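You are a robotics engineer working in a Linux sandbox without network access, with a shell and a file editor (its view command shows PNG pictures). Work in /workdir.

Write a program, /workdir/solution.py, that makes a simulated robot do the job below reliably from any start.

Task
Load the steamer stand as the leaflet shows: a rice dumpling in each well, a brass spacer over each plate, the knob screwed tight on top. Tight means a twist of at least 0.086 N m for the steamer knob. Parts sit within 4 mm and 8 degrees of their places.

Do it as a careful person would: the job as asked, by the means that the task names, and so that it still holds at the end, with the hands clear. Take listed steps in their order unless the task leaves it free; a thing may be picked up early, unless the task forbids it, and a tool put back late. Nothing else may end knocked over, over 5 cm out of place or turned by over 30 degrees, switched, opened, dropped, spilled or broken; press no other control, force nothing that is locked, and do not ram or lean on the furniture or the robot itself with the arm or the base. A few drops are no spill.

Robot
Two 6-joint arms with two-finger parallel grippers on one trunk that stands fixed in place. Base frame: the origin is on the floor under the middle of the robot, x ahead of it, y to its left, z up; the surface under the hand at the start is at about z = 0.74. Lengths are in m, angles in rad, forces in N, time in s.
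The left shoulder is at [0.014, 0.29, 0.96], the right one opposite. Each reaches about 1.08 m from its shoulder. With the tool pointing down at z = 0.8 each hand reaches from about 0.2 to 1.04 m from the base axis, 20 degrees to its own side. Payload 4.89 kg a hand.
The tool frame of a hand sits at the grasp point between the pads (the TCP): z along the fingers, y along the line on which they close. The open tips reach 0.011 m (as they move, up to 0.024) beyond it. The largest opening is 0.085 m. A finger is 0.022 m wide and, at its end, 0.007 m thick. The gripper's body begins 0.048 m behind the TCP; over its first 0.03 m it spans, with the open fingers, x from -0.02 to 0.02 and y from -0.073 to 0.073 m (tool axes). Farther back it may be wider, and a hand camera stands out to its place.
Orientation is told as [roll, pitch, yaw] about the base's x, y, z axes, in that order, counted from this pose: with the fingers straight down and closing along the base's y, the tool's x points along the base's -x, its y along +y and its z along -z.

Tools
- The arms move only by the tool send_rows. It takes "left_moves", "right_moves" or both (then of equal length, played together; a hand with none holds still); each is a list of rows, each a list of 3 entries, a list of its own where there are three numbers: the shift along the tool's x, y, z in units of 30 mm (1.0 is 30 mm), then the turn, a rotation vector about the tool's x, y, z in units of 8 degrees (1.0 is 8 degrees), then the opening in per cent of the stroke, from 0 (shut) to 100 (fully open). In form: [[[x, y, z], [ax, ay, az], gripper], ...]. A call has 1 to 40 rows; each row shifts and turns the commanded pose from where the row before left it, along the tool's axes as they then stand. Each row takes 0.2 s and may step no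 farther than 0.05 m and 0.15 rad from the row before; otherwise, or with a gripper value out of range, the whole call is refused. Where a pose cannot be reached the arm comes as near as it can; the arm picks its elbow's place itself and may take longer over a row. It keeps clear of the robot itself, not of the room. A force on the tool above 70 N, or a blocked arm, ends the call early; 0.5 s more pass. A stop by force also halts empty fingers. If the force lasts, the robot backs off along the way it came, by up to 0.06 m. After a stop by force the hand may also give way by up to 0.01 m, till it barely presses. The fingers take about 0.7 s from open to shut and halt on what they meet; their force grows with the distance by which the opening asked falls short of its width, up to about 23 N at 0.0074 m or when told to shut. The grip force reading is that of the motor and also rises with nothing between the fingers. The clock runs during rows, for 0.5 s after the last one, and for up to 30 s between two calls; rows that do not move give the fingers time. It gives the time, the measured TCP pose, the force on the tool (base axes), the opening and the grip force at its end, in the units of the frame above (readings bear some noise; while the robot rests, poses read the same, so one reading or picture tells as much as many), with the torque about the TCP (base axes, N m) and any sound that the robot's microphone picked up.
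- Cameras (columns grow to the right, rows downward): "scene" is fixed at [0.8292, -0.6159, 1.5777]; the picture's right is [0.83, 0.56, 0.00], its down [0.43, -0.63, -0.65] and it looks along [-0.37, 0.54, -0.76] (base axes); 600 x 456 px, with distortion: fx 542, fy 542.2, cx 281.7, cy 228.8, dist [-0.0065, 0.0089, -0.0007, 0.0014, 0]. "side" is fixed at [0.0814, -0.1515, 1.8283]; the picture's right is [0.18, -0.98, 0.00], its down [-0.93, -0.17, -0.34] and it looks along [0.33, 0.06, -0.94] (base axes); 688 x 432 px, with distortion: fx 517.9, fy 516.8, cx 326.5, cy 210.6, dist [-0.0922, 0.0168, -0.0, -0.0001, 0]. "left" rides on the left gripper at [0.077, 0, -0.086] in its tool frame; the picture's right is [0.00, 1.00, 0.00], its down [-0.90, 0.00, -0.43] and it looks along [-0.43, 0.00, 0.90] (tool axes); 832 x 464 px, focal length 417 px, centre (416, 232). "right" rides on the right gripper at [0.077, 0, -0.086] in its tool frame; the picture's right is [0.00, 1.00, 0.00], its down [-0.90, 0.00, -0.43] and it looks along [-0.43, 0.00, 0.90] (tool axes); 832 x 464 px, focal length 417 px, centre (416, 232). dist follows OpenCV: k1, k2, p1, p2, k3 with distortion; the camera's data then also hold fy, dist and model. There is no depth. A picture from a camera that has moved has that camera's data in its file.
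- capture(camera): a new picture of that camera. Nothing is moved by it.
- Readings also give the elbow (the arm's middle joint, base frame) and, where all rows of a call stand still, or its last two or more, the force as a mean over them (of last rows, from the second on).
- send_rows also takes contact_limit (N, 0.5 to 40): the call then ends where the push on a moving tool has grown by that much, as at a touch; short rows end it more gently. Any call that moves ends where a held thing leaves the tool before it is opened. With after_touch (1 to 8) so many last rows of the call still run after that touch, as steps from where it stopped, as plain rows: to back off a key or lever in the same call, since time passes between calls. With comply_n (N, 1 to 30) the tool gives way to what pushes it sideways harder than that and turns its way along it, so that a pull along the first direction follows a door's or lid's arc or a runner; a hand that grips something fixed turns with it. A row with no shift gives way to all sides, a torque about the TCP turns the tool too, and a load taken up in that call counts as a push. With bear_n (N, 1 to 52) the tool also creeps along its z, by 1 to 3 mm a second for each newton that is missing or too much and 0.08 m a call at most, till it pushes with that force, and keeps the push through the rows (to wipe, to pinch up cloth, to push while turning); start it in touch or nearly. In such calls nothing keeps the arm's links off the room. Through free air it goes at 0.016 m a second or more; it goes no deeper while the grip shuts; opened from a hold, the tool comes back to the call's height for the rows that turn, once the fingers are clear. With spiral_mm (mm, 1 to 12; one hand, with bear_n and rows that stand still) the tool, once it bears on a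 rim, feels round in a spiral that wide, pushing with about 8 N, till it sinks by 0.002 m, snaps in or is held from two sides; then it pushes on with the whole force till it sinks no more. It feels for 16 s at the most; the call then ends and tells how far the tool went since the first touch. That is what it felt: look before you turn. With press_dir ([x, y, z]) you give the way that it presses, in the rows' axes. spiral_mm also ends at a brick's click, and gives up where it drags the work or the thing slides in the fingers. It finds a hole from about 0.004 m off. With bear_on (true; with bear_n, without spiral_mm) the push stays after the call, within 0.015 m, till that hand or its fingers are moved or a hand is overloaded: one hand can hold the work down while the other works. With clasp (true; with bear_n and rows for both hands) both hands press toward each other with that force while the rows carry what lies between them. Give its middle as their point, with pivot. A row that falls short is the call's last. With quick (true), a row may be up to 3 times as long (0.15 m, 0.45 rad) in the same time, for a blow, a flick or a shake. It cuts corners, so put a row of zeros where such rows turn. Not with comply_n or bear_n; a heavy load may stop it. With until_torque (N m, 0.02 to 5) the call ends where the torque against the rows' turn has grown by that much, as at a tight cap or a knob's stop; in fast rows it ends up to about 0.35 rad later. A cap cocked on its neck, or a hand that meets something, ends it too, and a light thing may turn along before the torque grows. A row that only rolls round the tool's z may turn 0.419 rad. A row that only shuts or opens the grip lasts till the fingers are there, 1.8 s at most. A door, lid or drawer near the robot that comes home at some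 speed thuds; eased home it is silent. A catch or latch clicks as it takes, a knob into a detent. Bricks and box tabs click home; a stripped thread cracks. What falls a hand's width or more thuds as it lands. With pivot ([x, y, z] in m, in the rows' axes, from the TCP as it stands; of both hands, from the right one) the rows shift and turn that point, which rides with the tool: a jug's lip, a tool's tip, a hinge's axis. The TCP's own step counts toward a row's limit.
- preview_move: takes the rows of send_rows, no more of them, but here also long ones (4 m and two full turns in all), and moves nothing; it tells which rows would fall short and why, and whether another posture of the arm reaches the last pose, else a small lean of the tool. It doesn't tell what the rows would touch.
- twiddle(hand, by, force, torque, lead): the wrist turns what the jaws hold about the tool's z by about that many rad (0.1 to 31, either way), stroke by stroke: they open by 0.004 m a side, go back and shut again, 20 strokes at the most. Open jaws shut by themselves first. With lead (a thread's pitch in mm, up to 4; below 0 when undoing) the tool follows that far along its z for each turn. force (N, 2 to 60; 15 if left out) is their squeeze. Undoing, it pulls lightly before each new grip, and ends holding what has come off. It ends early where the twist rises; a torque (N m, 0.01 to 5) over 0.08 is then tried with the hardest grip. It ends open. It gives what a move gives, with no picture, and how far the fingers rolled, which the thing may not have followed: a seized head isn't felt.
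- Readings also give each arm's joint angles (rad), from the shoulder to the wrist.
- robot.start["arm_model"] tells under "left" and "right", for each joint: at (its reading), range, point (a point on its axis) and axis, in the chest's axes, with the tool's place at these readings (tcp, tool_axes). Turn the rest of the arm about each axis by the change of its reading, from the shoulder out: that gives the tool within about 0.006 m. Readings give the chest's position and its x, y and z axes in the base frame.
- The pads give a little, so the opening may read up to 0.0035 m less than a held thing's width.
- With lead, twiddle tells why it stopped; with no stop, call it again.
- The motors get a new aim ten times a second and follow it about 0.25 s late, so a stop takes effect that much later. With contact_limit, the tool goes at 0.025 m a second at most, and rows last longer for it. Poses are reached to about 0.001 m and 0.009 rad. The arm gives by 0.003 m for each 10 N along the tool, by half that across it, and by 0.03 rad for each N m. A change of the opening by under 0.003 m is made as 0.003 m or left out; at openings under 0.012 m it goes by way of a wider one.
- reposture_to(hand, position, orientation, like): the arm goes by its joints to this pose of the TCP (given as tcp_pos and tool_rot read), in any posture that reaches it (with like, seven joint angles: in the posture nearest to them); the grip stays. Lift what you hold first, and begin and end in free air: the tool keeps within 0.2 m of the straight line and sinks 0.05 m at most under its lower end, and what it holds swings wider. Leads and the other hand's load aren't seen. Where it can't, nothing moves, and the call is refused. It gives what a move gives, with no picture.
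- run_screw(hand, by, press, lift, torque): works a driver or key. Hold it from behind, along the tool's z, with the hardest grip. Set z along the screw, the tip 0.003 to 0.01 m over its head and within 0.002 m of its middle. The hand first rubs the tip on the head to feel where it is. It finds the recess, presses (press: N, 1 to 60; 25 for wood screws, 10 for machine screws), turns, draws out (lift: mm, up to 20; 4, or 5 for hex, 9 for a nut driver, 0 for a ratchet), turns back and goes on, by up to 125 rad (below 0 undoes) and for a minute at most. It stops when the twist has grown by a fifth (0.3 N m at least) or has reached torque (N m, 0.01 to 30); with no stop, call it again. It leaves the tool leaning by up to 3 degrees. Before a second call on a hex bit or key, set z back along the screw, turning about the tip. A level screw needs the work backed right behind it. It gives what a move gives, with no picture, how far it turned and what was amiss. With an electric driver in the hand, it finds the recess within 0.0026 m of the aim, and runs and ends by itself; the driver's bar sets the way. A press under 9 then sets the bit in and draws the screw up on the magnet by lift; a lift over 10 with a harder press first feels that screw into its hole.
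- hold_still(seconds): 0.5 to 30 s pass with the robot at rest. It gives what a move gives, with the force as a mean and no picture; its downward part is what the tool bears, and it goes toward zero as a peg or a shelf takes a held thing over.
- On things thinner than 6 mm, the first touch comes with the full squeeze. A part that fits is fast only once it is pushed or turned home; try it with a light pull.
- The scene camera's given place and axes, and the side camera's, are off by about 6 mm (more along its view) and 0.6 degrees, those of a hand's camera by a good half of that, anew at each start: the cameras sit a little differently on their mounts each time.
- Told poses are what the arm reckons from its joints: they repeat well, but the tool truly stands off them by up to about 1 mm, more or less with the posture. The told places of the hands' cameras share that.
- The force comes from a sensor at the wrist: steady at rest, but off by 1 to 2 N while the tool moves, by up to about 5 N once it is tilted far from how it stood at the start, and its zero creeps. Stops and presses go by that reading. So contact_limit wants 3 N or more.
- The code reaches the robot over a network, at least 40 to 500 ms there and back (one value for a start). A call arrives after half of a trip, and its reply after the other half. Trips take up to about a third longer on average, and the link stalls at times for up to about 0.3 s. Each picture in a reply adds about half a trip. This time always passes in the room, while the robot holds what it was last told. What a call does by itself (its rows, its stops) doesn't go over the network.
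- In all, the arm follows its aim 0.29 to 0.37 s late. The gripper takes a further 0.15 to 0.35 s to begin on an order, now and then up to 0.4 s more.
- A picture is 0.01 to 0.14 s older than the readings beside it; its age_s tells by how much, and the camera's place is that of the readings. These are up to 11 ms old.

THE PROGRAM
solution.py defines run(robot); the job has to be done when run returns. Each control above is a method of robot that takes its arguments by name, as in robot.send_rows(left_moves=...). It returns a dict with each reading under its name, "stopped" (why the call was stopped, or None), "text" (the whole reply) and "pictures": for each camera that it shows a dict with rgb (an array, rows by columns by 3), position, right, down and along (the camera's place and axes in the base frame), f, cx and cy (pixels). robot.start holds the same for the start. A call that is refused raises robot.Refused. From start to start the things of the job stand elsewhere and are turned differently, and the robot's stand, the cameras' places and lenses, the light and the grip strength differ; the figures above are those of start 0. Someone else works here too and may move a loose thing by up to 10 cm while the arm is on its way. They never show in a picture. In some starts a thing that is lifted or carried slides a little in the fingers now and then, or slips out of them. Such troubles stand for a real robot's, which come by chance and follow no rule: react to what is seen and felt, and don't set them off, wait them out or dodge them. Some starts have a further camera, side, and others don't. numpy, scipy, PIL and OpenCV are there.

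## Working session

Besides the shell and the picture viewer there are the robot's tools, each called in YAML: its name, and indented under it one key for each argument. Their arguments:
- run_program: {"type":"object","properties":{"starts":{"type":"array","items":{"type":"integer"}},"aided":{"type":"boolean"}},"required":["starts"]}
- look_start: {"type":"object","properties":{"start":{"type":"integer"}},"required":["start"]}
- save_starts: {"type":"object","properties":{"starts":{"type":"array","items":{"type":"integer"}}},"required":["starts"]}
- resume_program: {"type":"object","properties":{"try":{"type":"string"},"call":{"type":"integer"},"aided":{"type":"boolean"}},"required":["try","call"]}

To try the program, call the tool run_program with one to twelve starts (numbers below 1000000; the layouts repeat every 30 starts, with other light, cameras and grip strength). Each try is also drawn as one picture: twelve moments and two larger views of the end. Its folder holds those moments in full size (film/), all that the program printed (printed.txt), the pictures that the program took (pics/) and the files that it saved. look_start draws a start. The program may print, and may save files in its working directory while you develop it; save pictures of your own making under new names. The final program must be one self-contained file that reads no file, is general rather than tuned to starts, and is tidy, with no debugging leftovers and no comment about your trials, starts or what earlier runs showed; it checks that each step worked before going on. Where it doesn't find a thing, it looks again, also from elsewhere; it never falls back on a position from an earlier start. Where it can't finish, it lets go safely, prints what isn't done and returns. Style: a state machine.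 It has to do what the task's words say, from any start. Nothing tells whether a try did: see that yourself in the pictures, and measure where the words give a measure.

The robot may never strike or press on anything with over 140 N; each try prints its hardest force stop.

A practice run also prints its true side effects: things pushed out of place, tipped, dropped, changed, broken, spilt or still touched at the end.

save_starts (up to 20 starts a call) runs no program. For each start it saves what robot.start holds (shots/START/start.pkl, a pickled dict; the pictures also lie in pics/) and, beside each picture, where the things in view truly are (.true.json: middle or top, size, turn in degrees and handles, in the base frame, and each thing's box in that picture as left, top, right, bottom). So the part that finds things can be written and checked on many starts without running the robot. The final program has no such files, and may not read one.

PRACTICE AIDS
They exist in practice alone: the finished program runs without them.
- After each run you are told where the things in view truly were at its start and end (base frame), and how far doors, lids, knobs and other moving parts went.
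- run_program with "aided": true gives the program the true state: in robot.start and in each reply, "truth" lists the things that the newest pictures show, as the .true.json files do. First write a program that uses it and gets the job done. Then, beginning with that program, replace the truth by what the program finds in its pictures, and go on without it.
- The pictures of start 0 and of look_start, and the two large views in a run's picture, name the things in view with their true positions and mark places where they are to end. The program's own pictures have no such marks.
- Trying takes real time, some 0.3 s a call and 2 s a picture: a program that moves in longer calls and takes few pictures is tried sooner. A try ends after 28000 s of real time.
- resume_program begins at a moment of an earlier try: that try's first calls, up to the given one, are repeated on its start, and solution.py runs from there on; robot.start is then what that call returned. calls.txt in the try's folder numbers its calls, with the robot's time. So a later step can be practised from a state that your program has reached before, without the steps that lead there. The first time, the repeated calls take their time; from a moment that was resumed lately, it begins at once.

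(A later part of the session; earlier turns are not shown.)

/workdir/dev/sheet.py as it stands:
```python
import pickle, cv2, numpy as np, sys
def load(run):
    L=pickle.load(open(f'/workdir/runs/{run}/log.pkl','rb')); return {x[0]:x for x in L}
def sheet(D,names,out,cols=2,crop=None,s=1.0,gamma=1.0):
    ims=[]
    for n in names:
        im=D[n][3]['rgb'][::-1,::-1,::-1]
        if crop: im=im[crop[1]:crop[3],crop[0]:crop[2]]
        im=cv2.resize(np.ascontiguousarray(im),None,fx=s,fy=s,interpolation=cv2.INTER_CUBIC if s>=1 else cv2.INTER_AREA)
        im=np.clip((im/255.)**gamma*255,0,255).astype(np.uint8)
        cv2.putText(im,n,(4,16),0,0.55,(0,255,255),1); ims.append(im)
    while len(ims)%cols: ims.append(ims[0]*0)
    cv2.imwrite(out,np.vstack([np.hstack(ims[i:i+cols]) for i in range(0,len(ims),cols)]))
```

```bash
cd /workdir; cat src/e_scene.py
```

```text
# ---------------------------------------------------------------- what stands on the table

CALIBRATION_VIEWS = ((0, -20, 0.30), (65, 5, 0.32), (125, -10, 0.30), (-15, 20, 0.36), (-65, 5, 0.32))
ROBOT_FRONT = np.array([[0.16, y, TABLE + z] for y in np.arange(-0.6, 0.6, 0.02) for z in (0.04, 0.07)])


def middle_of(sighting):
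    tumble = TUMBLES.get(sighting.shape.name)
    return tumble.middle(sighting.pose) if tumble else sighting.pose.pos


def distinct(sightings):
    """Of sightings in one place, the best; brass is taken for nothing else."""
    kept = []
    for s in sorted(sightings, key=lambda s: -s.match - (s.shape.name == "spacer")):
        if all(apart(middle_of(s), middle_of(t)) > 0.6 * (s.shape.radius + t.shape.radius) for t in kept):
            kept.append(s)
    return kept


class Scene:
    """What is known of the things on the table, and the looks that keep it up to date."""

    def __init__(self, hands):
        self.hands = hands
        self.plates = 0         # plates on the rod
        self.top = None         # pose of the top plate, or of the bare stand
        self.dumplings = {}     # sightings of the dumplings in the top plate's wells
        self.leaflet = None     # points of the space that is kept free behind the stand
        self.tray = None
        self.area = {}          # where each hand last found loose parts
        self.things = []        # sightings of the loose parts
        self.upright = None     # once a part may have fallen: the places of those known to stand upright

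    def other(self, hand):
        return self.hands["right" if hand.side == "left" else "left"]

    @property
    def top_shape(self):
        return PLATES_ON_ROD[self.plates - 1] if self.plates else STAND

    @property
    def top_foot(self):
        return TIER_FEET[self.plates - 1] if self.plates else TABLE

    def on_stack(self, point):
        return self.plates > 0 and apart(point, self.top.pos) < PLATE.radius

    def floor_at(self, point):
        """The level on which a part would stand at this point."""
        if self.on_stack(point):
            off = min(apart(point, well) for well in self.top.place(WELLS))
            return self.top.pos[2] + min(WELLS[0, 2] + off ** 2 / 0.064, 0.012)
        if self.tray is None:
            return (TABLE + TRAY_FLOOR) / 2
        x, y, _ = self.tray.local(point)
        return TRAY_FLOOR if -0.1905 < x < 0.1115 and abs(y) < 0.1205 else TABLE

    def well_inside_tray(self, point):
        """The nearest point that lies a good way inside the tray's rim."""
        if self.tray is None or self.on_stack(point):
            return point
        return self.tray.place(np.clip(self.tray.local(point), (-0.14, -0.07, -1), (0.06, 0.07, 1)))

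    def free_spot(self, part):
        """A place on the tray with room all round."""
        obstacles = self.obstacles(part)
        spots = level_grid(0.2, 0.02) + middle_of(part)
        spots = [self.well_inside_tray(spot) for spot in spots if not self.on_stack(spot)]
        best = max(spots, key=lambda spot: min(np.linalg.norm((obstacles - spot)[:, :2], axis=1).min(), 0.07)
                   - 0.1 * apart(spot, (0.55, -0.25)) - 0.05 * apart(spot, middle_of(part)))
        return at_height(best, self.floor_at(best))

    def obstacles(self, but=None):
        """Points on all that stands about."""
        things = [s for s in self.things + list(self.dumplings.values()) if s is not but]
        points = [s.pose.place(SKINS[s.shape.name]) for s in things]
        points += [SKINS["plate"] + at_height(self.top.pos, foot) for foot in TIER_FEET[:self.plates]]
        points += [SKINS["stand"] + at_height(self.top.pos, TABLE), ROBOT_FRONT]
        return np.vstack(points + ([self.tray.place(SKINS["tray"])] if self.tray else []))

    def trusts(self, s):
        """Whether the part is known to stand upright."""
        return (self.upright is None or s.shape is PLATE
                or s.pose.lean < 20 and any(apart(s.pose.pos, place) < 0.003 for place in self.upright))

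    def distrust(self, part):
        """The part may have fallen over, and so may any other that is next seen in a new place."""
        if self.upright is None:
            self.upright = [s.pose.pos for s in self.things]
        self.upright = [place for place in self.upright if apart(place, part.pose.pos) > 0.01]

    # ------------------------------------------------------------ the stack

    def sight_top(self, hand, view):
        """The top of the stack where it is thought to be, or None."""
        spread = doubt(0.004, 0.001 if hand.calibrated else 0.006, 0.5)
        sighting = search(self.top_shape, view, self.top, spread, 0.012, (-6, -3, 0, 3, 6) if self.plates else None)
        return sighting if convinces(sighting) else None

    def note_top(self, hand, sightings):
        """Takes the stack's pose from the last sighting and from those that agree with it."""
        last = sightings[-1]
        sightings = [s for s in sightings if np.linalg.norm(s.pose.pos - last.pose.pos) < 0.003]
        guess = Pose(at_height(last.pose.pos, self.top_foot), about_z(last.pose.yaw))
        self.top = fuse(sightings, guess, doubt(0.01, 0.0008, 0.3))[0] if hand.calibrated else guess

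    def seek_stack(self, hand, first):
        """Looks over the table till the stack is found, and returns a view of it."""
        for point in self.lookouts(hand, first):
            for found in detect(self.top_shape, self.overview(hand, point), self.top_foot, 0.006)[:4]:
                place = at_height(found.pose.pos, self.top_foot)
                view = self.overview(hand, place - (0.05, 0, 0), 0.34)
                sighting = search(self.top_shape, view, found.pose, doubt(0.004, 0.006, 0.5), 0.012)
                if convinces(sighting) and shows_rod(view, sighting.pose.pos, self.top_foot):
                    self.note_top(hand, [sighting])
                    return view
        raise Defeat("the stand is not to be seen")

    def view_stack(self, hand):
        """Measures the stack from right above and returns that view."""
        self.other(hand).park()
        yaw = hand.neutral(hand.pose) + np.clip(hand.twist(hand.pose), -90, 90)
        distance = max(0.24, ROD_TOP + 0.18 - self.top_foot)
        hand.travel(hand.viewpoint(self.top.pos, distance, -18, yaw), FULL_OPENING)
        view = hand.look()
        sighting = self.sight_top(hand, view)
        if not sighting:
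            return self.seek_stack(hand, self.top.pos)
        self.note_top(hand, [sighting])
        return view

    def read_wells(self, view):
        """Notes the dumplings in the top plate's wells."""
        found = [search(DUMPLING, view, Pose(well), doubt(0.004, 0.0003), 0.009) for well in self.top.place(WELLS)]
        self.dumplings = {well: s for well, s in enumerate(found) if convinces(s)}

    def badly_seated(self):
        return [s for well, s in self.dumplings.items() if apart(s.pose.pos, self.top.place(WELLS[well])) > 0.003]

    def strays(self, hand, name):
        """Parts of this kind that have fallen on the top plate."""
        view = self.view_stack(hand)
        taken = [self.top.pos] + [self.top.place(WELLS[well]) for well in self.dumplings]
        deck = self.top.pos[2] + 0.008
        found = detect(TUMBLES[name].shape, view, deck, 0.005) + detect_fallen(TUMBLES[name], view, deck)
        return distinct([s for s in found if s.match > 0.7 and self.on_stack(middle_of(s))
                         and all(apart(middle_of(s), place) > 0.016 for place in taken)])

    # ------------------------------------------------------------ the table

    def lookouts(self, hand, first):
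        """Points of the table to look at, beginning with first."""
        grid = [np.array([x, y * hand.sign, TABLE]) for x in (0.38, 0.60, 0.82) for y in (0.46, 0.22, -0.02, -0.22)]
        return [at_height(first, TABLE)] + sorted(grid, key=lambda point: apart(point, first))

    def overview(self, hand, point, distance=0.42):
        """A view from above, with the other hand out of the way."""
        self.other(hand).park()
        hand.travel(hand.viewpoint(point, distance, -20, 0), FULL_OPENING)
        return hand.look()

    def calibrate(self, hand, shape, pose):
        """Finds how the camera really sits on the hand, from several views of a plate."""
        sightings = []
        middle = hand.neutral(Pose(pose.pos, tool(0)))
        for yaw, tilt, distance in CALIBRATION_VIEWS:
            goal = raised(hand.viewpoint(pose.pos + 0.012 * UP, distance, tilt, middle + yaw))
            if hand.suits(goal) and hand.reaches(hand.route(goal)):
                hand.travel(goal, FULL_OPENING)
                sightings.append(search(shape, hand.look(), pose, doubt(0.01, 0.006, 3), 0.016, (-3, 0, 3)))
        sightings = [s for s in sightings if s.spots >= 10]
        if len(sightings) < 3:
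            raise Trouble("the plate is no longer where it was")
        guess = Pose(pose.pos, swing(pose.rot[:, 2], UP) @ pose.rot) if pose.lean < 3 else pose
        spread = doubt(0.01, 0.01, 0.3 if pose.lean < 3 else 5)
        _, mount, worst = fuse(sightings, guess, spread, np.repeat([0.004, 0.008], 3))
        if worst > 0.0012:
            raise Trouble("the views of the plate do not agree")
        hand.mount, hand.calibrated = mount, True

    def survey_tray(self, hand, view, point):
        """Notes the tray's pose; the first time, it looks again to get the whole tray into the picture."""
        tray = find_tray(view)
        green = np.argwhere(is_green(view.smooth) & (view.clear > 0))[:, ::-1]
        if self.tray is None and len(green) > 2000:
            middle = (tray.pos if tray else np.median(view.on_level(green, TABLE), 0)) - (0.05, 0, 0)
            if tray is None or apart(middle, point) > 0.03:
                view = self.overview(hand, middle)
                tray = find_tray(view)
        if tray:
            self.tray, self.area[hand.side] = tray, tray.place(np.array([-0.05, 0, 0]))
        return view

    def survey(self, hand, point, name):
        """Notes the loose parts about this point that the hand has to do with."""
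        view = self.overview(hand, point)
        if name == "plate":
            found = detect(PLATE, view, BOARD_TOP - 0.002, 0.006)
            self.things = [s for s in found if apart(s.pose.pos, self.top.pos) > 0.07]
            return
        stack = lathe([(0.078, TABLE), (0.078, self.top_foot + 0.03)], 24) + at_height(self.top.pos, 0)
        view = self.survey_tray(hand, view, point).without([stack], 2)
        self.things = []
        for s in distinct([s for shape in (DUMPLING, SPACER, KNOB) for s in detect(shape, view, TRAY_FLOOR - 0.001)]):
            foot = view.on_level(view.project(s.pose.pos), self.floor_at(s.pose.pos))
            self.things.append(fit(s.shape, view, Pose(foot, s.pose.rot), doubt(0.003, 0.0005)))
        if self.upright is not None and not any(s.shape.name == name and self.trusts(s) for s in self.things):
            self.things = distinct(self.things + detect_fallen(TUMBLES[name], view, TRAY_FLOOR - 0.001))

    def low_views(self, hand, part):
        """Up to three views of the part from low down and from different sides."""
        target, obstacles, options = middle_of(part), self.obstacles(part), []
        for yaw in range(-180, 180, 15):
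            for tilt in (35, 22):
                pose = hand.viewpoint(target, 0.20, tilt, yaw)
                gap = min(clearance(pose.shifted(UP * h), FULL_OPENING, FULL_OPENING, np.vstack([obstacles, self.leaflet]))
                          for h in (0, 0.03, 0.06, 0.09))
                if hand.suits(pose) and gap > 0.012:
                    ahead = Pose(target, swing(UP, unit(pose.place(CAMERA.pos) - target))).local(obstacles)
                    hiding = np.sum((np.linalg.norm(ahead[:, :2], axis=1) < 0.02) & (ahead[:, 2] > 0))
                    options.append((min(hiding / 15, 4) - tilt / 10 + abs(hand.twist(pose)) / 200, yaw, pose))
        chosen = []
        for _, yaw, pose in sorted(options, key=lambda option: option[0]):
            if len(chosen) < 3 and all(abs(wrap(yaw - yaw_of(other))) > 50 for other in chosen):
                chosen += [pose] if hand.reaches(hand.route(pose)) else []
        views = []
        for pose in sorted(chosen, key=hand.twist):
            hand.travel(pose, FULL_OPENING)
            views.append(hand.look())
        return views
```

```bash
cd /workdir; head -c 28000 src/f_job.py
```

```text
# ---------------------------------------------------------------- the job

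TWIST = 0.12          # N m, a safe way above the 0.086 that counts as tight
FIRST_WELL = 75       # bearing of a well of the lowest plate; each further plate is turned by 60 degrees
TRIES_PER_PART = 10


@dataclass
class Grip:
    """How a kind of part is held. Those that go on the rod are held aslant, which keeps the hand off the rod."""
    side: str
    tilt: float
    back: float       # the TCP stands this far behind the part's axis
    rises: tuple      # and at one of these heights over its foot, the best first
    open_to: float
    shut_to: float
    let_go: float
    widths: tuple     # the range of openings that means it is held


GRIPS = {
    "plate": Grip("left", 37, 0.005, (0.039,), 0.042, 0.0, 0.036, (0.019, 0.028)),
    "dumpling": Grip("right", 0, 0.0, (0.0295, 0.0325), 0.0475, 0.0315, 0.044, (0.029, 0.040)),
    "spacer": Grip("right", 35, 0.005, (0.028, 0.031), 0.036, 0.0, 0.034, (0.014, 0.026)),
    "knob": Grip("right", 0, 0.0, (0.037, 0.040), 0.046, 0.0, 0.044, (0.024, 0.035)),
}
LOW_DUMPLING_GRIP = replace(GRIPS["dumpling"], tilt=13, back=0.0045)
STEPS = [(shape, tier) for tier in range(3) for shape in (PLATE, DUMPLING, SPACER)] + [(KNOB, 2)]


def cheapest(options):
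    """The options whose first entry, the cost, is finite; the cheapest first."""
    return sorted([option for option in options if option[0] < math.inf], key=lambda option: option[0])


class Loader:
    """The state machine. Each state is a method that returns the next state.

    find_stand -> find_part -> plan -> pick -> carry -> aim -> thread, set_dumpling or screw_knob -> check -> finish
    A part that may have fallen over goes through inspect and set_upright first. Any Trouble leads to recover.
    """

    def __init__(self, robot):
        self.robot = robot
        self.hands = {side: Hand(robot, side) for side in ("left", "right")}
        self.scene = Scene(self.hands)
        self.step = 0
        self.tries = 0
        self.choices = []       # sightings of the parts that may be taken next
        self.misses = []        # places where a pick came to nothing
        self.lost = False       # a part has left the fingers, and may lie on the stack
        self.part = None        # the sighting of the part that is being fetched
        self.grasp = None       # the hand's pose for taking it
        self.held = None        # its pose in the tool's axes, while it is held
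        self.well = None        # the well that it is meant for
        self.seat_yaw = None    # its turn in its place, counted from the top plate's
        self.release = None     # the hand's pose for setting a fallen part down again

    def run(self):
        state = self.find_stand
        try:
            while state:
                try:
                    state = state()
                except (Trouble, self.robot.Refused) as trouble:
                    self.count_try(trouble)
                    state = self.recover
        except Defeat as defeat:
            self.give_up(defeat)

    def count_try(self, reason):
        print(f"{self.label}: {reason}")
        self.tries += 1
        if self.tries > TRIES_PER_PART:
            raise Defeat("too many tries")

    # ------------------------------------------------------------ what the present step is about

    @property
    def shape(self):
        return STEPS[self.step][0]

    @property
    def tier(self):
        return STEPS[self.step][1]

    @property
    def label(self):
        return "knob" if self.shape is KNOB else f"{self.shape.name} of tier {self.tier + 1}"

    @property
    def grip(self):
        return LOW_DUMPLING_GRIP if (self.shape, self.tier) == (DUMPLING, 0) else GRIPS[self.shape.name]

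    @property
    def hand(self):
        return self.hands[self.grip.side]

    def seat(self, yaw=None, well=None):
        """The pose in which the part belongs."""
        top, top_foot = self.scene.top, self.scene.top_foot
        rot = about_z(top.yaw + (self.seat_yaw if yaw is None else yaw))
        if self.shape is DUMPLING:
            return Pose(top.place(WELLS[self.well if well is None else well]), rot)
        foot = {"plate": TIER_FEET[self.tier], "spacer": top_foot + PLATE.height, "knob": KNOB_SEAT}[self.shape.name]
        return Pose(top.pos + UP * (foot - top_foot), rot)

    def stagger(self):
        """The turn of the next plate, counted from the top of the stack."""
        return 60 if self.scene.plates else FIRST_WELL - self.scene.top.yaw

    def misses_at(self, part):
        return sum(apart(part.pose.pos, place) < 0.008 for place in self.misses)

    # ------------------------------------------------------------ planning

    def obstacles_near(self, point, but=None):
        obstacles = self.scene.obstacles(but)
        return obstacles[np.linalg.norm((obstacles - point)[:, :2], axis=1) < 0.25]

    def awkwardness(self, pose, opening, obstacles):
        """The cost of coming straight down to this pose: little room for the hand, or a twisted wrist."""
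        if not self.hand.suits(pose):
            return math.inf
        width = self.grip.widths[1] - 0.004
        gap = min(clearance(pose.shifted(UP * h), opening, width, obstacles) for h in (0, 0.025, 0.06, 0.11))
        behind = clearance(pose, opening, width, self.scene.leaflet)
        return (max(0.0, 0.006 - gap) / 0.003) ** 2 + (0.03 - behind) / 0.02 + (self.hand.twist(pose) / 110) ** 2

    def off_floor(self, pose):
        """The pose, raised as far as it takes to keep the finger tips off what is under them."""
        pads = [pad for opening in (self.grip.open_to, self.grip.widths[0]) for pad in finger_parts(opening)[:2]]
        rise = max(self.scene.floor_at(corner) + 0.0015 - corner[2] for corner in pose.place(np.vstack(pads)))
        return pose.shifted(UP * max(0.0, rise))

    def grasp_pose(self, part, yaw, rise):
        """The hand's pose for taking a part that stands in the given pose."""
        lean = swing(UP, part.rot[:, 2]) if self.shape is PLATE and part.lean > 3 else np.eye(3)
        grasp = Pose(part.pos + lean @ (UP * rise - self.grip.back * heading(yaw)), lean @ tool(yaw, self.grip.tilt))
        return self.off_floor(grasp) if self.scene.on_stack(part.pos) else grasp

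    def hold(self, grasp, part):
        """The part's pose in the tool's axes; a round part counts as facing the way of the hand."""
        return grasp.inverse() @ (part if self.shape is PLATE else Pose(part.pos, about_z(yaw_of(grasp))))

    def berths(self, part, held):
        """The ways of setting the held part in its place, as (cost, well, yaw), the best first."""
        if self.shape is PLATE:
            ways = [(None, self.stagger() + 120 * k) for k in range(3)]
        elif self.shape is DUMPLING:
            wells = [well for well in range(3) if self.scene.dumplings.get(well, part) is part]
            ways = [(well, 120 * well + side + aside) for well in wells
                    for side in ((180, 0) if self.tier else (180,)) for aside in (-20, -10, 0, 10, 20)]
        else:
            ways = [(None, yaw) for yaw in range(0, 360, 10)]
        obstacles = self.obstacles_near(self.scene.top.pos, part)
        return cheapest((self.awkwardness(self.seat(yaw, well) @ held.inverse(), self.grip.let_go, obstacles), well, yaw)
                        for well, yaw in ways)

    def choose_berth(self, part, held, way_there, most):
        """Takes the best way of setting the part down that the arm can reach; tells whether there is one."""
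        for _, well, yaw in self.berths(part, held)[:most]:
            seated = self.seat(yaw, well) @ held.inverse()
            if self.hand.reaches(way_there + self.hovers(held, yaw, well) + [raised(seated), seated]):
                self.well, self.seat_yaw = well, yaw
                return True
        return False

    def over_seat(self, foot, held, yaw=None, well=None):
        """The hand's pose with the part's foot at this height right over its place."""
        seat = self.seat(yaw, well)
        return Pose(at_height(seat.pos, foot), seat.rot) @ held.inverse()

    def hovers(self, held, yaw=None, well=None):
        """The poses from which the stack is measured with the part in the hand, seen past that part."""
        over, top = self.over_seat(ROD_TOP + 0.026, held, yaw, well), self.scene.top.pos
        if self.grip.tilt < 20:
            return [over]
        camera = over.place(CAMERA.pos)
        back = 0.8 * (camera[2] - top[2] - 0.01) - apart(camera, top) + (0.02 if self.shape is SPACER else 0)
        last = over.shifted(unit(at_height(camera - top, 0)) * back)
        aside = about_z(-30 if self.hand.twist(last) > 0 else 30)
        return [Pose(top + aside @ (last.pos - top), aside @ last.rot), last]

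    def way_out(self, grasp, part):
        """The way up toward the stand. It keeps low till it is over the tray, which would catch a falling part."""
        foot, top = part.pose.pos, self.scene.top.pos
        if self.scene.on_stack(foot):
            return [raised(grasp)]
        inward = np.zeros(3) if self.shape is PLATE else self.scene.well_inside_tray(foot) - foot
        obstacles, width = self.obstacles_near(foot, part), self.grip.widths[1]

        def free(shift):
            near = obstacles[np.linalg.norm((obstacles - foot - shift)[:, :2], axis=1) < self.shape.radius + 0.008]
            return (np.all(near[:, 2] < foot[2] + shift[2] - 0.005)
                    and clearance(grasp.shifted(shift), width, width, obstacles) > 0.005)

        lift = next((h for h in (0.02, 0.032) if all(free(UP * h + k / 8 * inward) for k in range(9))), 0.047)
        clear = grasp.shifted(inward + UP * 0.047)
        toward = at_height(top - clear.pos, 0)
        high = clear.shifted(unit(toward) * max(0.0, np.linalg.norm(toward) - 0.21))
        return [grasp.shifted(UP * lift), grasp.shifted(UP * lift + inward), clear, raised(high)]

    def rightings(self):
        """The ways of turning the fallen part toward upright, as (cost, grasp, release), the best first."""
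        tumble, part = TUMBLES[self.shape.name], self.part.pose
        spot = self.scene.free_spot(self.part)
        here, there = self.obstacles_near(part.pos, self.part), self.obstacles_near(spot, self.part)
        options = []
        for yaw in bearing(part.rot[:, 2]) + np.arange(0, 360, 90 if part.lean > 20 else 30):
            for tilt in range(-50, 41, 10):
                rot = tool(yaw, tilt)
                lowest = self.off_floor(Pose(tumble.middle(part) - 0.017 * rot[:, 2], rot))
                cost, grasp = min(((self.awkwardness(lowest.shifted(UP * h), self.grip.open_to, here) + h / 0.002,
                                    lowest.shifted(UP * h)) for h in (0, 0.002, 0.004)), key=lambda option: option[0])
                held = grasp.inverse() @ part
                for last_tilt in range(-50, 41, 10):
                    rest = tumble.rest(spot + 0.001 * UP, tool(yaw, last_tilt) @ held.rot)
                    release = self.off_floor(rest @ held.inverse())
                    total = cost + self.awkwardness(release, self.grip.open_to, there) + rest.lean / 12
                    options.append((total + (tilt ** 2 + last_tilt ** 2) / 3000, grasp, release))
        return cheapest(options)

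    # ------------------------------------------------------------ the part in the fingers

    def holds(self):
        low, high = self.grip.widths
        return self.held is not None and low <= self.hand.width <= high and self.hand.squeeze > 0.5

    def feel_held(self):
        if not self.holds():
            raise Trouble("the fingers do not hold the part")

    def sight_held(self, view):
        """Measures how the part sits in the fingers, where it may have slid or swung."""
        hand, shape = self.hand, self.shape
        guess = hand.pose @ self.held
        line = np.arange(-12, 13) * 0.0007
        shifts = np.dstack(np.meshgrid(line, 0.0, line)).reshape(-1, 3)
        shifts = np.vstack([shifts + (0, side, 0) for side in (-0.0007, 0, 0.0007)]) @ hand.pose.rot.T
        yaws = range(-21, 22, 3) if shape is PLATE else shape.yaws
        tries = [Pose(guess.pos, guess.rot @ about_z(yaw)) for yaw in yaws]
        sighting = best_fit(shape, view, tries, shifts, doubt(0.002, 0.002, 3))
        if sighting.match < 0.35:
            raise Trouble("the part is not seen in the fingers")
        turned = Pose(guess.pos, guess.rot @ about_z(wrap(sighting.pose.yaw - guess.yaw)))
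        part = fuse([sighting], turned, doubt(0.0008, 0.002, 3))[0]
        if shape is not PLATE:
            part = Pose(part.pos, swing(guess.rot[:, 2], part.rot[:, 2]) @ guess.rot)
        self.held = hand.pose.inverse() @ part

    def sight_past_held(self, view):
        skin = (self.hand.pose @ self.held).place(SKINS[self.shape.name])
        return self.scene.sight_top(self.hand, self.hand.without_fingers(view).without([skin], 8))

    def take(self, grasp, part):
        """Goes down to grasp from just above it and shuts the fingers on the part, which has the given pose."""
        hand = self.hand
        hand.move(grasp.shifted(UP * 0.028))
        if hand.descend(grasp, 3.5):
            self.scene.distrust(self.part)
            raise Trouble("the fingers met something on the way down")
        hand.grip(self.grip.shut_to, gently=self.shape is DUMPLING)
        self.grasp, self.held = hand.pose, self.hold(hand.pose, part)
        self.held.pos[1] = 0.0
        self.feel_held()
        self.scene.dumplings = {well: s for well, s in self.scene.dumplings.items() if s is not self.part}

    def let_go(self, retreat):
        self.held = self.release = None
        self.hand.grip(max(self.grip.let_go, self.hand.width + 0.004), gently=self.shape is DUMPLING)
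        self.hand.move(self.hand.pose.shifted(retreat), stride=0.02)

    def put_down(self, release):
        self.hand.travel(release.shifted(UP * 0.015))
        self.hand.descend(release, 3, 0.003)
        self.let_go(0.05 * UP)

    def foot(self):
        return (self.hand.pose @ self.held).pos[2]

    def come_over_rod(self):
        self.hand.move(self.over_seat(ROD_TOP + 0.014, self.held), stride=0.02)
        self.hand.move(self.over_seat(ROD_TOP + 0.005, self.held), stride=0.005)

    def feel_for_rod(self):
        down = (-UP @ self.hand.pose.rot).tolist()
        self.hand.send([[[0, 0, 0], [0, 0, 0], self.hand.percent]] * 2, bear_n=4, spiral_mm=4, press_dir=down)

    def sits(self, view):
        """Whether the view shows the plate, spacer or knob in its place. A plate becomes the stack's new top."""
        scene = self.scene
        if self.shape is PLATE:
            seat = self.seat(self.stagger())
            sighting = search(PLATES_ON_ROD[self.tier], view, seat, doubt(0.004, 0.002, 1), 0.008, range(-60, 60, 3))
            if not convinces(sighting) or abs(sighting.pose.pos[2] - seat.pos[2]) > 0.003:
                return False
            scene.plates, scene.dumplings = self.tier + 1, {}
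            scene.note_top(self.hand, [sighting])
            return True
        below = scene.sight_top(self.hand, view)
        if not below:
            return False
        scene.note_top(self.hand, [below])
        seat = self.seat(0)
        sighting = best_fit(self.shape, view, [Pose(seat.pos, about_z(yaw)) for yaw in self.shape.yaws],
                            np.outer(np.arange(-3, 11) * 0.001, UP), doubt(0.0005, 0.003))
        return convinces(sighting) and np.linalg.norm(sighting.pose.pos - seat.pos) < 0.003

    def side_view(self):
        hand = self.hand
        yaw = hand.neutral(Pose(self.scene.top.pos, tool(0)))
        hand.travel(raised(hand.viewpoint(self.seat(0).pos, 0.26, 15, yaw)), FULL_OPENING)
        return hand.look()

    # ------------------------------------------------------------ the states

    def find_stand(self):
        scene = self.scene
        scene.seek_stack(self.hands["left"], np.array([0.52, 0.15, TABLE]))
        scene.leaflet = at_height(scene.top.pos, TABLE) + np.array(
            [[0.16 + 0.35 * z, y, z] for y in np.arange(-0.26, 0.26, 0.02) for z in np.arange(0.02, 0.28, 0.02)])
        scene.area = {side: scene.top.pos + (-0.02, 0.27 * hand.sign, 0) for side, hand in self.hands.items()}
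        return self.find_part

    def find_part(self):
        hand, scene, name = self.hand, self.scene, self.shape.name
        if scene.plates and not hand.calibrated:
            scene.view_stack(hand)
            scene.calibrate(hand, scene.top_shape, scene.top)
        if self.lost and self.shape is not PLATE:
            self.choices = scene.strays(hand, name)
            if self.choices:
                return self.inspect
        self.lost = False
        for point in scene.lookouts(hand, scene.area[hand.side]):
            scene.survey(hand, point, name)
            self.choices = [s for s in scene.things if s.shape.name == name and self.misses_at(s) < 3]
            if self.choices and not hand.calibrated:
                return self.calibrate_on_board
            if any(scene.trusts(s) for s in self.choices):
                self.choices = [s for s in self.choices if scene.trusts(s)]
                return self.plan
            if self.choices:
                return self.inspect
        raise Defeat(f"no {name} is to be seen")

    def calibrate_on_board(self):
        plate = min(self.choices, key=lambda s: apart(s.pose.pos, (0.6, 0.3)) + self.misses_at(s))
        self.scene.area[self.hand.side] = np.mean([s.pose.pos for s in self.choices], 0)
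        self.misses.append(plate.pose.pos)
        self.scene.calibrate(self.hand, PLATE, plate.pose)
        self.misses.pop()
        return self.find_part

    def inspect(self):
        """Finds out how a part lies that may have fallen over."""
        scene, tumble = self.scene, TUMBLES[self.shape.name]
        part = self.part = max(self.choices, key=lambda s: s.match - 0.2 * self.misses_at(s))
        self.misses.append(part.pose.pos)
        views = scene.low_views(self.hand, part)
        if len(views) < 2:
            raise Trouble("the part cannot be seen from the side")
        pose, match = attitude(tumble, views, at_height(middle_of(part), scene.floor_at(middle_of(part))))
        if match < 0.45:
            raise Trouble("the part is not where it was")
        if pose.lean > 20 or scene.on_stack(pose.pos):
            part.pose = pose
            return self.set_upright
        self.misses.pop()
        part.pose = Pose(at_height(middle_of(part), scene.floor_at(pose.pos)))
        part.shape, self.choices = self.shape, [part]
        scene.upright.append(part.pose.pos)
        return self.plan

    def set_upright(self):
        """Takes a fallen part, turns it as far toward upright as the hand can and sets it on the tray."""
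        hand = self.hand
        self.count_try("a fallen one is set upright")
        for _, grasp, release in self.rightings()[:30]:
            if hand.reaches(hand.route(grasp) + [raised(grasp), raised(release), release]):
                hand.travel(grasp.shifted(UP * 0.045), self.grip.open_to)
                self.take(grasp, self.part.pose)
                self.misses.pop()
                self.release = release
                self.put_down(release)
                return self.find_part
        raise Trouble("no grasp is within reach")

    def plan(self):
        """Chooses the part, the grasp and the way of setting it down, all within the arm's reach."""
        hand, options = self.hand, []
        for part in self.choices:
            obstacles = self.obstacles_near(part.pose.pos, part)
            for yaw in range(-180, 180, 10):
                for rank, rise in enumerate(self.grip.rises):
                    grasp = self.grasp_pose(part.pose, yaw, rise)
                    cost = self.awkwardness(grasp, self.grip.open_to, obstacles)
                    if cost < math.inf and self.shape is PLATE:
                        cost += min([way[0] for way in self.berths(part, self.hold(grasp, part.pose))], default=math.inf)
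                    options.append((cost + 0.6 * rank + 4 * (1 - part.match) + 2 * self.misses_at(part), part, grasp))
        for _, part, grasp in cheapest(options)[:24]:
            way = hand.route(grasp) + self.way_out(grasp, part)
            if hand.reaches(way) and self.choose_berth(part, self.hold(grasp, part.pose), way, 3):
                self.part, self.grasp = part, grasp
                return self.pick
        self.misses += [part.pose.pos for part in self.choices]
        raise Trouble("no grasp is within reach")

    def pick(self):
        hand, first = self.hand, self.part
        self.misses.append(first.pose.pos)
        hand.travel(self.grasp.shifted(UP * 0.045), self.grip.open_to)
        if self.shape is PLATE:
            close = search(PLATE, hand.look(), first.pose, doubt(0.003, 0.002, 3), 0.008, (-3, 0, 3))
        else:
            close = search(self.shape, hand.look(), first.pose, doubt(0.003, 0.0002), 0.008)
        if not convinces(close) or apart(close.pose.pos, first.pose.pos) > 0.006:
            raise Trouble("the part is not where it was")
        part = fuse([first, close], first.pose, doubt(0.01, 0.003, 3))[0] if self.shape is PLATE else close.pose
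        self.take(self.grasp.shifted(part.pos - first.pose.pos), part)
        self.misses.pop()
        return self.carry

    def carry(self):
        *low, high = self.way_out(self.hand.pose, self.part)
        self.hand.move(*low, stride=0.015)
        self.feel_held()
        self.hand.move(high, self.hovers(self.held)[0], stride=0.03)
        return self.aim

    def aim(self):
        """Measures the held part and the stack from just above the rod."""
        hand, sightings = self.hand, []
        for hover in self.hovers(self.held):
            if np.abs(hover.step_from(hand.pose)).max() > 0.012:
                hand.move(hover, stride=0.03)
            self.feel_held()
            view = hand.look(hide_fingers=False)
            if self.shape is not DUMPLING:
                self.sight_held(view)
            sightings.append(self.sight_past_held(view))
        if not sightings[-1]:
            return self.follow_stand
        self.scene.note_top(hand, [s for s in sightings if s])
        return {"dumpling": self.set_dumpling, "knob": self.screw_knob}.get(self.shape.name, self.thread)

    def follow_stand(self):
        """The stand is not where it was: the free hand finds it again."""
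        self.count_try("the stand is not where it was")
        scene = self.scene
        scout = scene.other(self.hand)
        view = scene.seek_stack(scout, scene.top.pos)
        if scene.plates:
            scene.read_wells(view)
        scout.park()
        if not self.choose_berth(self.part, self.held, [], 36):
            raise Defeat("the stand is out of reach")
        return self.aim

    def thread(self):
        """Slides a plate or a spacer down the rod."""
        hand, seat = self.hand, self.seat().pos[2]
        self.come_over_rod()
        if hand.feel(self.over_seat(max(ROD_TOP - 0.012, seat + 0.005), self.held), 4, 0.004):
            self.feel_for_rod()
            if self.foot() > ROD_TOP - 0.006:
                raise Trouble("the hole did not find the rod")
        for force in (5, 7, 9):
            if not hand.feel(hand.pose.shifted(UP * (seat - 0.006 - self.foot())), force):
                raise Trouble("the part is not on the rod")
            if self.foot() < seat + 0.003:
                self.let_go(-0.07 * hand.pose.rot[:, 2])
                return self.check
        raise Trouble("the part does not go down to its place")

    def set_dumpling(self):
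        hand = self.hand
        hand.move(self.over_seat(self.seat().pos[2] + 0.04, self.held), stride=0.03)
        self.feel_held()
        sighting = self.sight_past_held(hand.look(hide_fingers=False))
        if not sighting:
            raise Trouble("the plate is not seen under the dumpling")
        self.scene.note_top(hand, [sighting])
        goal = self.off_floor(self.seat() @ self.held.inverse())
        hand.move(goal.shifted(UP * 0.012), stride=0.01)
        if hand.feel(goal, 3, 0.002) and hand.pose.pos[2] > goal.pos[2] + 0.006:
            raise Trouble("the dumpling met something over its well")
        self.let_go(0.04 * UP)
        return self.check

    def screw_knob(self):
        self.come_over_rod()
        if not self.hand.feel(self.over_seat(ROD_TOP - 0.008, self.held), 4, 0.003):
            raise Trouble("the knob missed the rod")
        if self.foot() > ROD_TOP - 0.001:
            self.feel_for_rod()
        return self.tighten

    def tighten(self):
        hand = self.hand
        for _ in range(6):
            reply = self.robot.twiddle(hand=hand.side, by=10, force=15, torque=TWIST, lead=1.0)
            hand.note(reply)
            hand.opening = hand.width
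            if "torque asked for" in (reply["stopped"] or ""):
                self.let_go(0.04 * UP)
                return self.check
        raise Trouble("the knob does not come tight")

    def check(self):
        """Looks whether the step is done, and goes on or tries it again."""
        hand, scene = self.hand, self.scene
        if self.shape is DUMPLING:
            filled = len(scene.dumplings)
            scene.read_wells(scene.view_stack(hand))
            self.choices = scene.badly_seated()
            if self.choices:
                self.count_try("it is off the middle of its well")
                return self.plan
            if len(scene.dumplings) <= filled:
                self.count_try("it is not seen in its well")
                self.lost = True
                return self.find_part
            done = len(scene.dumplings) == 3
        elif self.sits(hand.look()) or self.sits(self.side_view()):
            done = True
        else:
            self.count_try("it is not seen in its place")
            return self.find_part
        self.tries, self.misses, self.lost = 0, [], False
        if done:
            print(f"{self.label}: done")
            if self.step + 1 == len(STEPS):
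                return self.finish
            self.step += 1
        return self.find_part

    def recover(self):
        """Backs off. With the part still in the fingers it goes on; else it looks how things stand."""
        hand = self.hand
        if self.holds():
            hand.move(raised(hand.pose), stride=0.02)
            if self.release is None:
                return self.aim
            self.put_down(self.release)
            return self.find_part
        if self.held is not None:
            self.lost, self.held, self.release = True, None, None
            self.scene.distrust(self.part)
        if hand.opening < self.grip.open_to:
            hand.grip(self.grip.open_to)
        hand.move(raised(hand.pose), stride=0.02)
        if self.scene.leaflet is None:
            return self.find_stand
        return self.check if self.lost and self.shape is not DUMPLING else self.find_part

    def finish(self):
        for hand in self.hands.values():
            hand.park()
        print("The steamer stand is loaded and the knob is tight.")

    def give_up(self, reason):
        """Puts back what is held, takes the hands away and tells what is left undone."""
        actions = [lambda: self.put_down(self.grasp)] if self.holds() else []
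        for action in actions + [hand.park for hand in self.hands.values()]:
            try:
                action()
            except (Trouble, self.robot.Refused) as trouble:
                print(f"While clearing away: {trouble}")
        undone = ["the knob" if shape is KNOB else f"the {shape.name}{'s' * (shape is DUMPLING)} of tier {tier + 1}"
                  for shape, tier in STEPS[self.step:]]
        print(f"Stopped because {reason}. Not done: {', '.join(undone)}.")


def run(robot):
    Loader(robot).run()
```

```bash
cd /workdir; tail -c +28001 src/f_job.py
```

```text
(no output)
```

```bash
cd /workdir; cat dev/lib.py; cat dev/rep.py; ls; ls -d tries/* 2>/dev/null | tail -30; cat dev/p23.py | tail -50
```

```text
import sys, pickle, glob, time, types
sys.path.insert(0,'/workdir/dev')
import numpy as np
np.set_printoptions(precision=2,suppress=True,linewidth=170)
_src=''.join(open(f).read() for f in sorted(glob.glob('/workdir/src/*.py')))
exec(compile(_src,'solution','exec'))
from sheet import load
def draw(view, items, crop=None, s=2, gamma=0.8, label=''):
    im=np.clip((view.rgb[:,:,::-1]/255.)**gamma*255,0,255).astype(np.uint8)
    im=im.copy(); edge=cv2.morphologyEx(view.clear,cv2.MORPH_GRADIENT,np.ones((2,2),np.uint8))>0; im[edge]=(255,128,0)
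    im=cv2.resize(im,None,fx=s,fy=s,interpolation=cv2.INTER_CUBIC)
    for shape,pose in items:
        _,px,_=view.edges_of(shape,pose)
        for u in px: cv2.circle(im,tuple(np.round(np.clip((u+.5)*s-.5,-9999,9999)).astype(int).tolist()),1,(0,0,255),-1)
        for u in view.project(pose.place(shape.spots)): cv2.circle(im,tuple(np.round(np.clip((u+.5)*s-.5,-9999,9999)).astype(int).tolist()),int(4*s),(0,255,0),1)
    if crop is not None:
        cx,cy,w,h=crop; im=cv2.getRectSubPix(im,(int(w*s),int(h*s)),(float(int(cx*s)),float(int(cy*s))))
    im=np.ascontiguousarray(im[::-1,::-1]); cv2.putText(im,label,(4,14),0,0.45,(0,255,255),1)
    return im
def tile(ims,out,cols):
    ims=list(ims)
    while len(ims)%cols: ims.append(ims[0]*0)
    cv2.imwrite(out,np.vstack([np.hstack(ims[i:i+cols]) for i in range(0,len(ims),cols)]))
def truths(rec,name): return [t for t in rec[4] if t['name']==name]
def tpose(t,h): return Pose(np.array(t['centre'])-UP*h/2, about_z(t['yaw']+90))
CAM=Pose(np.array([0.077,0,-0.0866]),Rotation.from_matrix(np.array([[0,1,0],[-0.903,0,-0.429],[-0.429,0,0.903]]).T).as_matrix())
MOUNTS=pickle.load(open('/workdir/dev/mounts.pkl','rb'))
def mview(rec,m,margin=4):
    v=View(rec[3],m); H=v.told@CAM.inverse()
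    if margin:
        v=v.without([H.place(p) for p in finger_parts(rec[2][rec[1]+'_gripper_width'])],margin)
    v.hand=H
    return v
import json, os
def run_dir(r): return glob.glob(f'/workdir/runs/{r}')[0]
def pic_of(run,n,side=None):
    F=[f for f in sorted(glob.glob(f'{run_dir(run)}/pics/*.png'),key=lambda f:int(os.path.basename(f).split('_')[0])) if not os.path.basename(f).startswith('000')]
    N=sorted(fits_of(run)); f=F[len(F)-len(N)+N.index(n)]; j=json.load(open(f[:-4]+'.json'))
    j['rgb']=cv2.imread(f)[:,:,::-1]; return j
def fits_of(run): return {p['n']:p for p in pickle.load(open(run_dir(run)+'/fits.pkl','rb'))}
def view_of(run,n,margin=3):
    P=fits_of(run)[n]; v=View(pic_of(run,n,P['side']),P['mount']); H=v.told@CAMERA.inverse()
    if margin: v=v.without([H.place(p) for p in finger_parts(P['width'])],margin)
    v.hand=H; v.rec=P; v.items=[(eval(k),Pose(p,r)) for k,p,r,m in P['fits']]
    return v
def show(run,ns,out='/workdir/view/a.png',cols=3,s=0.7,zoom=None,marks=True,gamma=0.8):
    ims=[]
    for n in ns:
        r,n=(run,n) if isinstance(n,int) else n
        v=view_of(r,n); lab=f"{r} #{n} {v.rec['state']}"
        crop=(416,232,740,464) if not zoom else (*v.project(v.items[0][1].place(UP*.012)),zoom,zoom)
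        ims.append(draw(v,v.items if marks else [],crop,s,gamma,lab))
    tile(ims,out,cols)
import sys,re,glob
for r in sorted(glob.glob(f'/workdir/runs/{sys.argv[1]}*')):
    try: L=open(r+'/log.txt').read().split('\n')
    except Exception: continue
    print('==',r.split('/')[-1], [l for l in L if re.match(r'\w+ \[',l)][-1])
    st=''
    for i,l in enumerate(L):
        if re.match(r'\w+ \[',l): st=re.sub(r' cpu.*','',l)
        if '!!' in l: print('  ',i+1,st,l.strip()[:110])
        elif 'spiral_mm' in l: print('  ',i+1,st,'SPIRAL')
        elif 'attitude' in l: print('  ',i+1,l.strip()[:120])
        elif re.match(r'follow_stand|set_upright',l): print('  ',i+1,st)
        elif 'held [' in l:
            m=re.search(r'moved \[([^\]]*)\] \[([^\]]*)\]',l); d=[abs(float(x)) for x in m[1].split()]; a=[abs(float(x)) for x in m[2].split()]
            if max(d)>2.5 or max(a)>4: print('  ',i+1,st,l.strip()[:130])
dev
pics
runs
shots
solution.py
src
start0
view
def run(robot):
    H = Hand(robot, 'right'); L = Hand(robot, 'left'); L.park()
    T0 = [t for t in robot.start['truth'] if 'dumpling' in t['name']]
    clock = [0]
    def raw(rows, **o):
        r = robot.send_rows(right_moves=rows, **o); H.note(r); r['dt'] = r['time_s'] - clock[0]; clock[0] = r['time_s']; return r
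    def grip(w):
        H.opening = w; return raw([[[0,0,0],[0,0,0],H.percent]])
    def st(r): return f"{H.width*1000:.1f}/{H.squeeze}/{r['dt']:.1f}" + ('S' if r['stopped'] else '')
    H.travel(H.viewpoint(np.array([0.48,-0.22,0.74]),0.42,-20,0), 0.085); H.look()
    T = sorted([t for t in robot.capture(camera='right')['truth'] if 'dumpling' in t['name']], key=lambda t: t['centre'][0])
    f = open('log.txt', 'w')
    for k, t in enumerate(T[:8]):
        c = np.array(t['centre']); mode = 'ACD'[k % 3]
        for rep in range(3):
            g = Pose(at_height(c, 0.773), tool(0))
            H.move(g.shifted(UP*0.06), opening=0.0475)
            tt = [t for t in robot.capture(camera='right')['truth'] if 'dumpling' in t['name']]
            t = min(tt, key=lambda t: np.linalg.norm(np.array(t['centre'])-c))
            if apart(t['centre'], c) < 0.002: break
            c = np.array(t['centre'])
        H.look()
        mode, ask = (('wedge', 0.034), ('light', 0.035), ('wedge', 0.0325), ('light', 0.0356))[k % 4]
        out = f'{k} {mode} {ask}:'
        g = g.shifted(np.array([-0.001, -0.001, 0]))
        for rep in range(7):
            if mode == 'wedge':
                raw(H.rows([g.shifted(UP*0.024)], 0.02)); r = grip(ask); f0 = r['right_force'][2]
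                r = raw(H.rows([g], 0.004), contact_limit=12)
                out += f" | F={r['right_force'][2]-f0:.1f} z={1000*(H.pose.pos[2]-g.pos[2]):.1f} "
            else:
                raw(H.rows([g], 0.01)); r = grip(ask); out += ' | '
            out += f'{H.width*1000:.1f}/{H.squeeze}' + ('S' if r['stopped'] else '')
            r = raw(H.rows([g.shifted(UP*0.03)], 0.015)); out += f' ^{H.width*1000:.1f}/{H.squeeze}' + ('S' if r['stopped'] else '')
            if rep in (0, 6):
                tt = [t for t in robot.capture(camera='right')['truth'] if 'dumpling' in t['name']]
                t = min(tt, key=lambda t: np.linalg.norm(np.array(t['centre'])-c)); out += f" dz={1000*(t['centre'][2]-c[2]):.0f} tilt={t['tilt']}"
            raw(H.rows([g.shifted(UP*0.008), g.shifted(UP*0.002)], 0.015), contact_limit=3); grip(0.0475)
        print(out, file=f, flush=True)
        H.move(g.shifted(UP*0.06))
```

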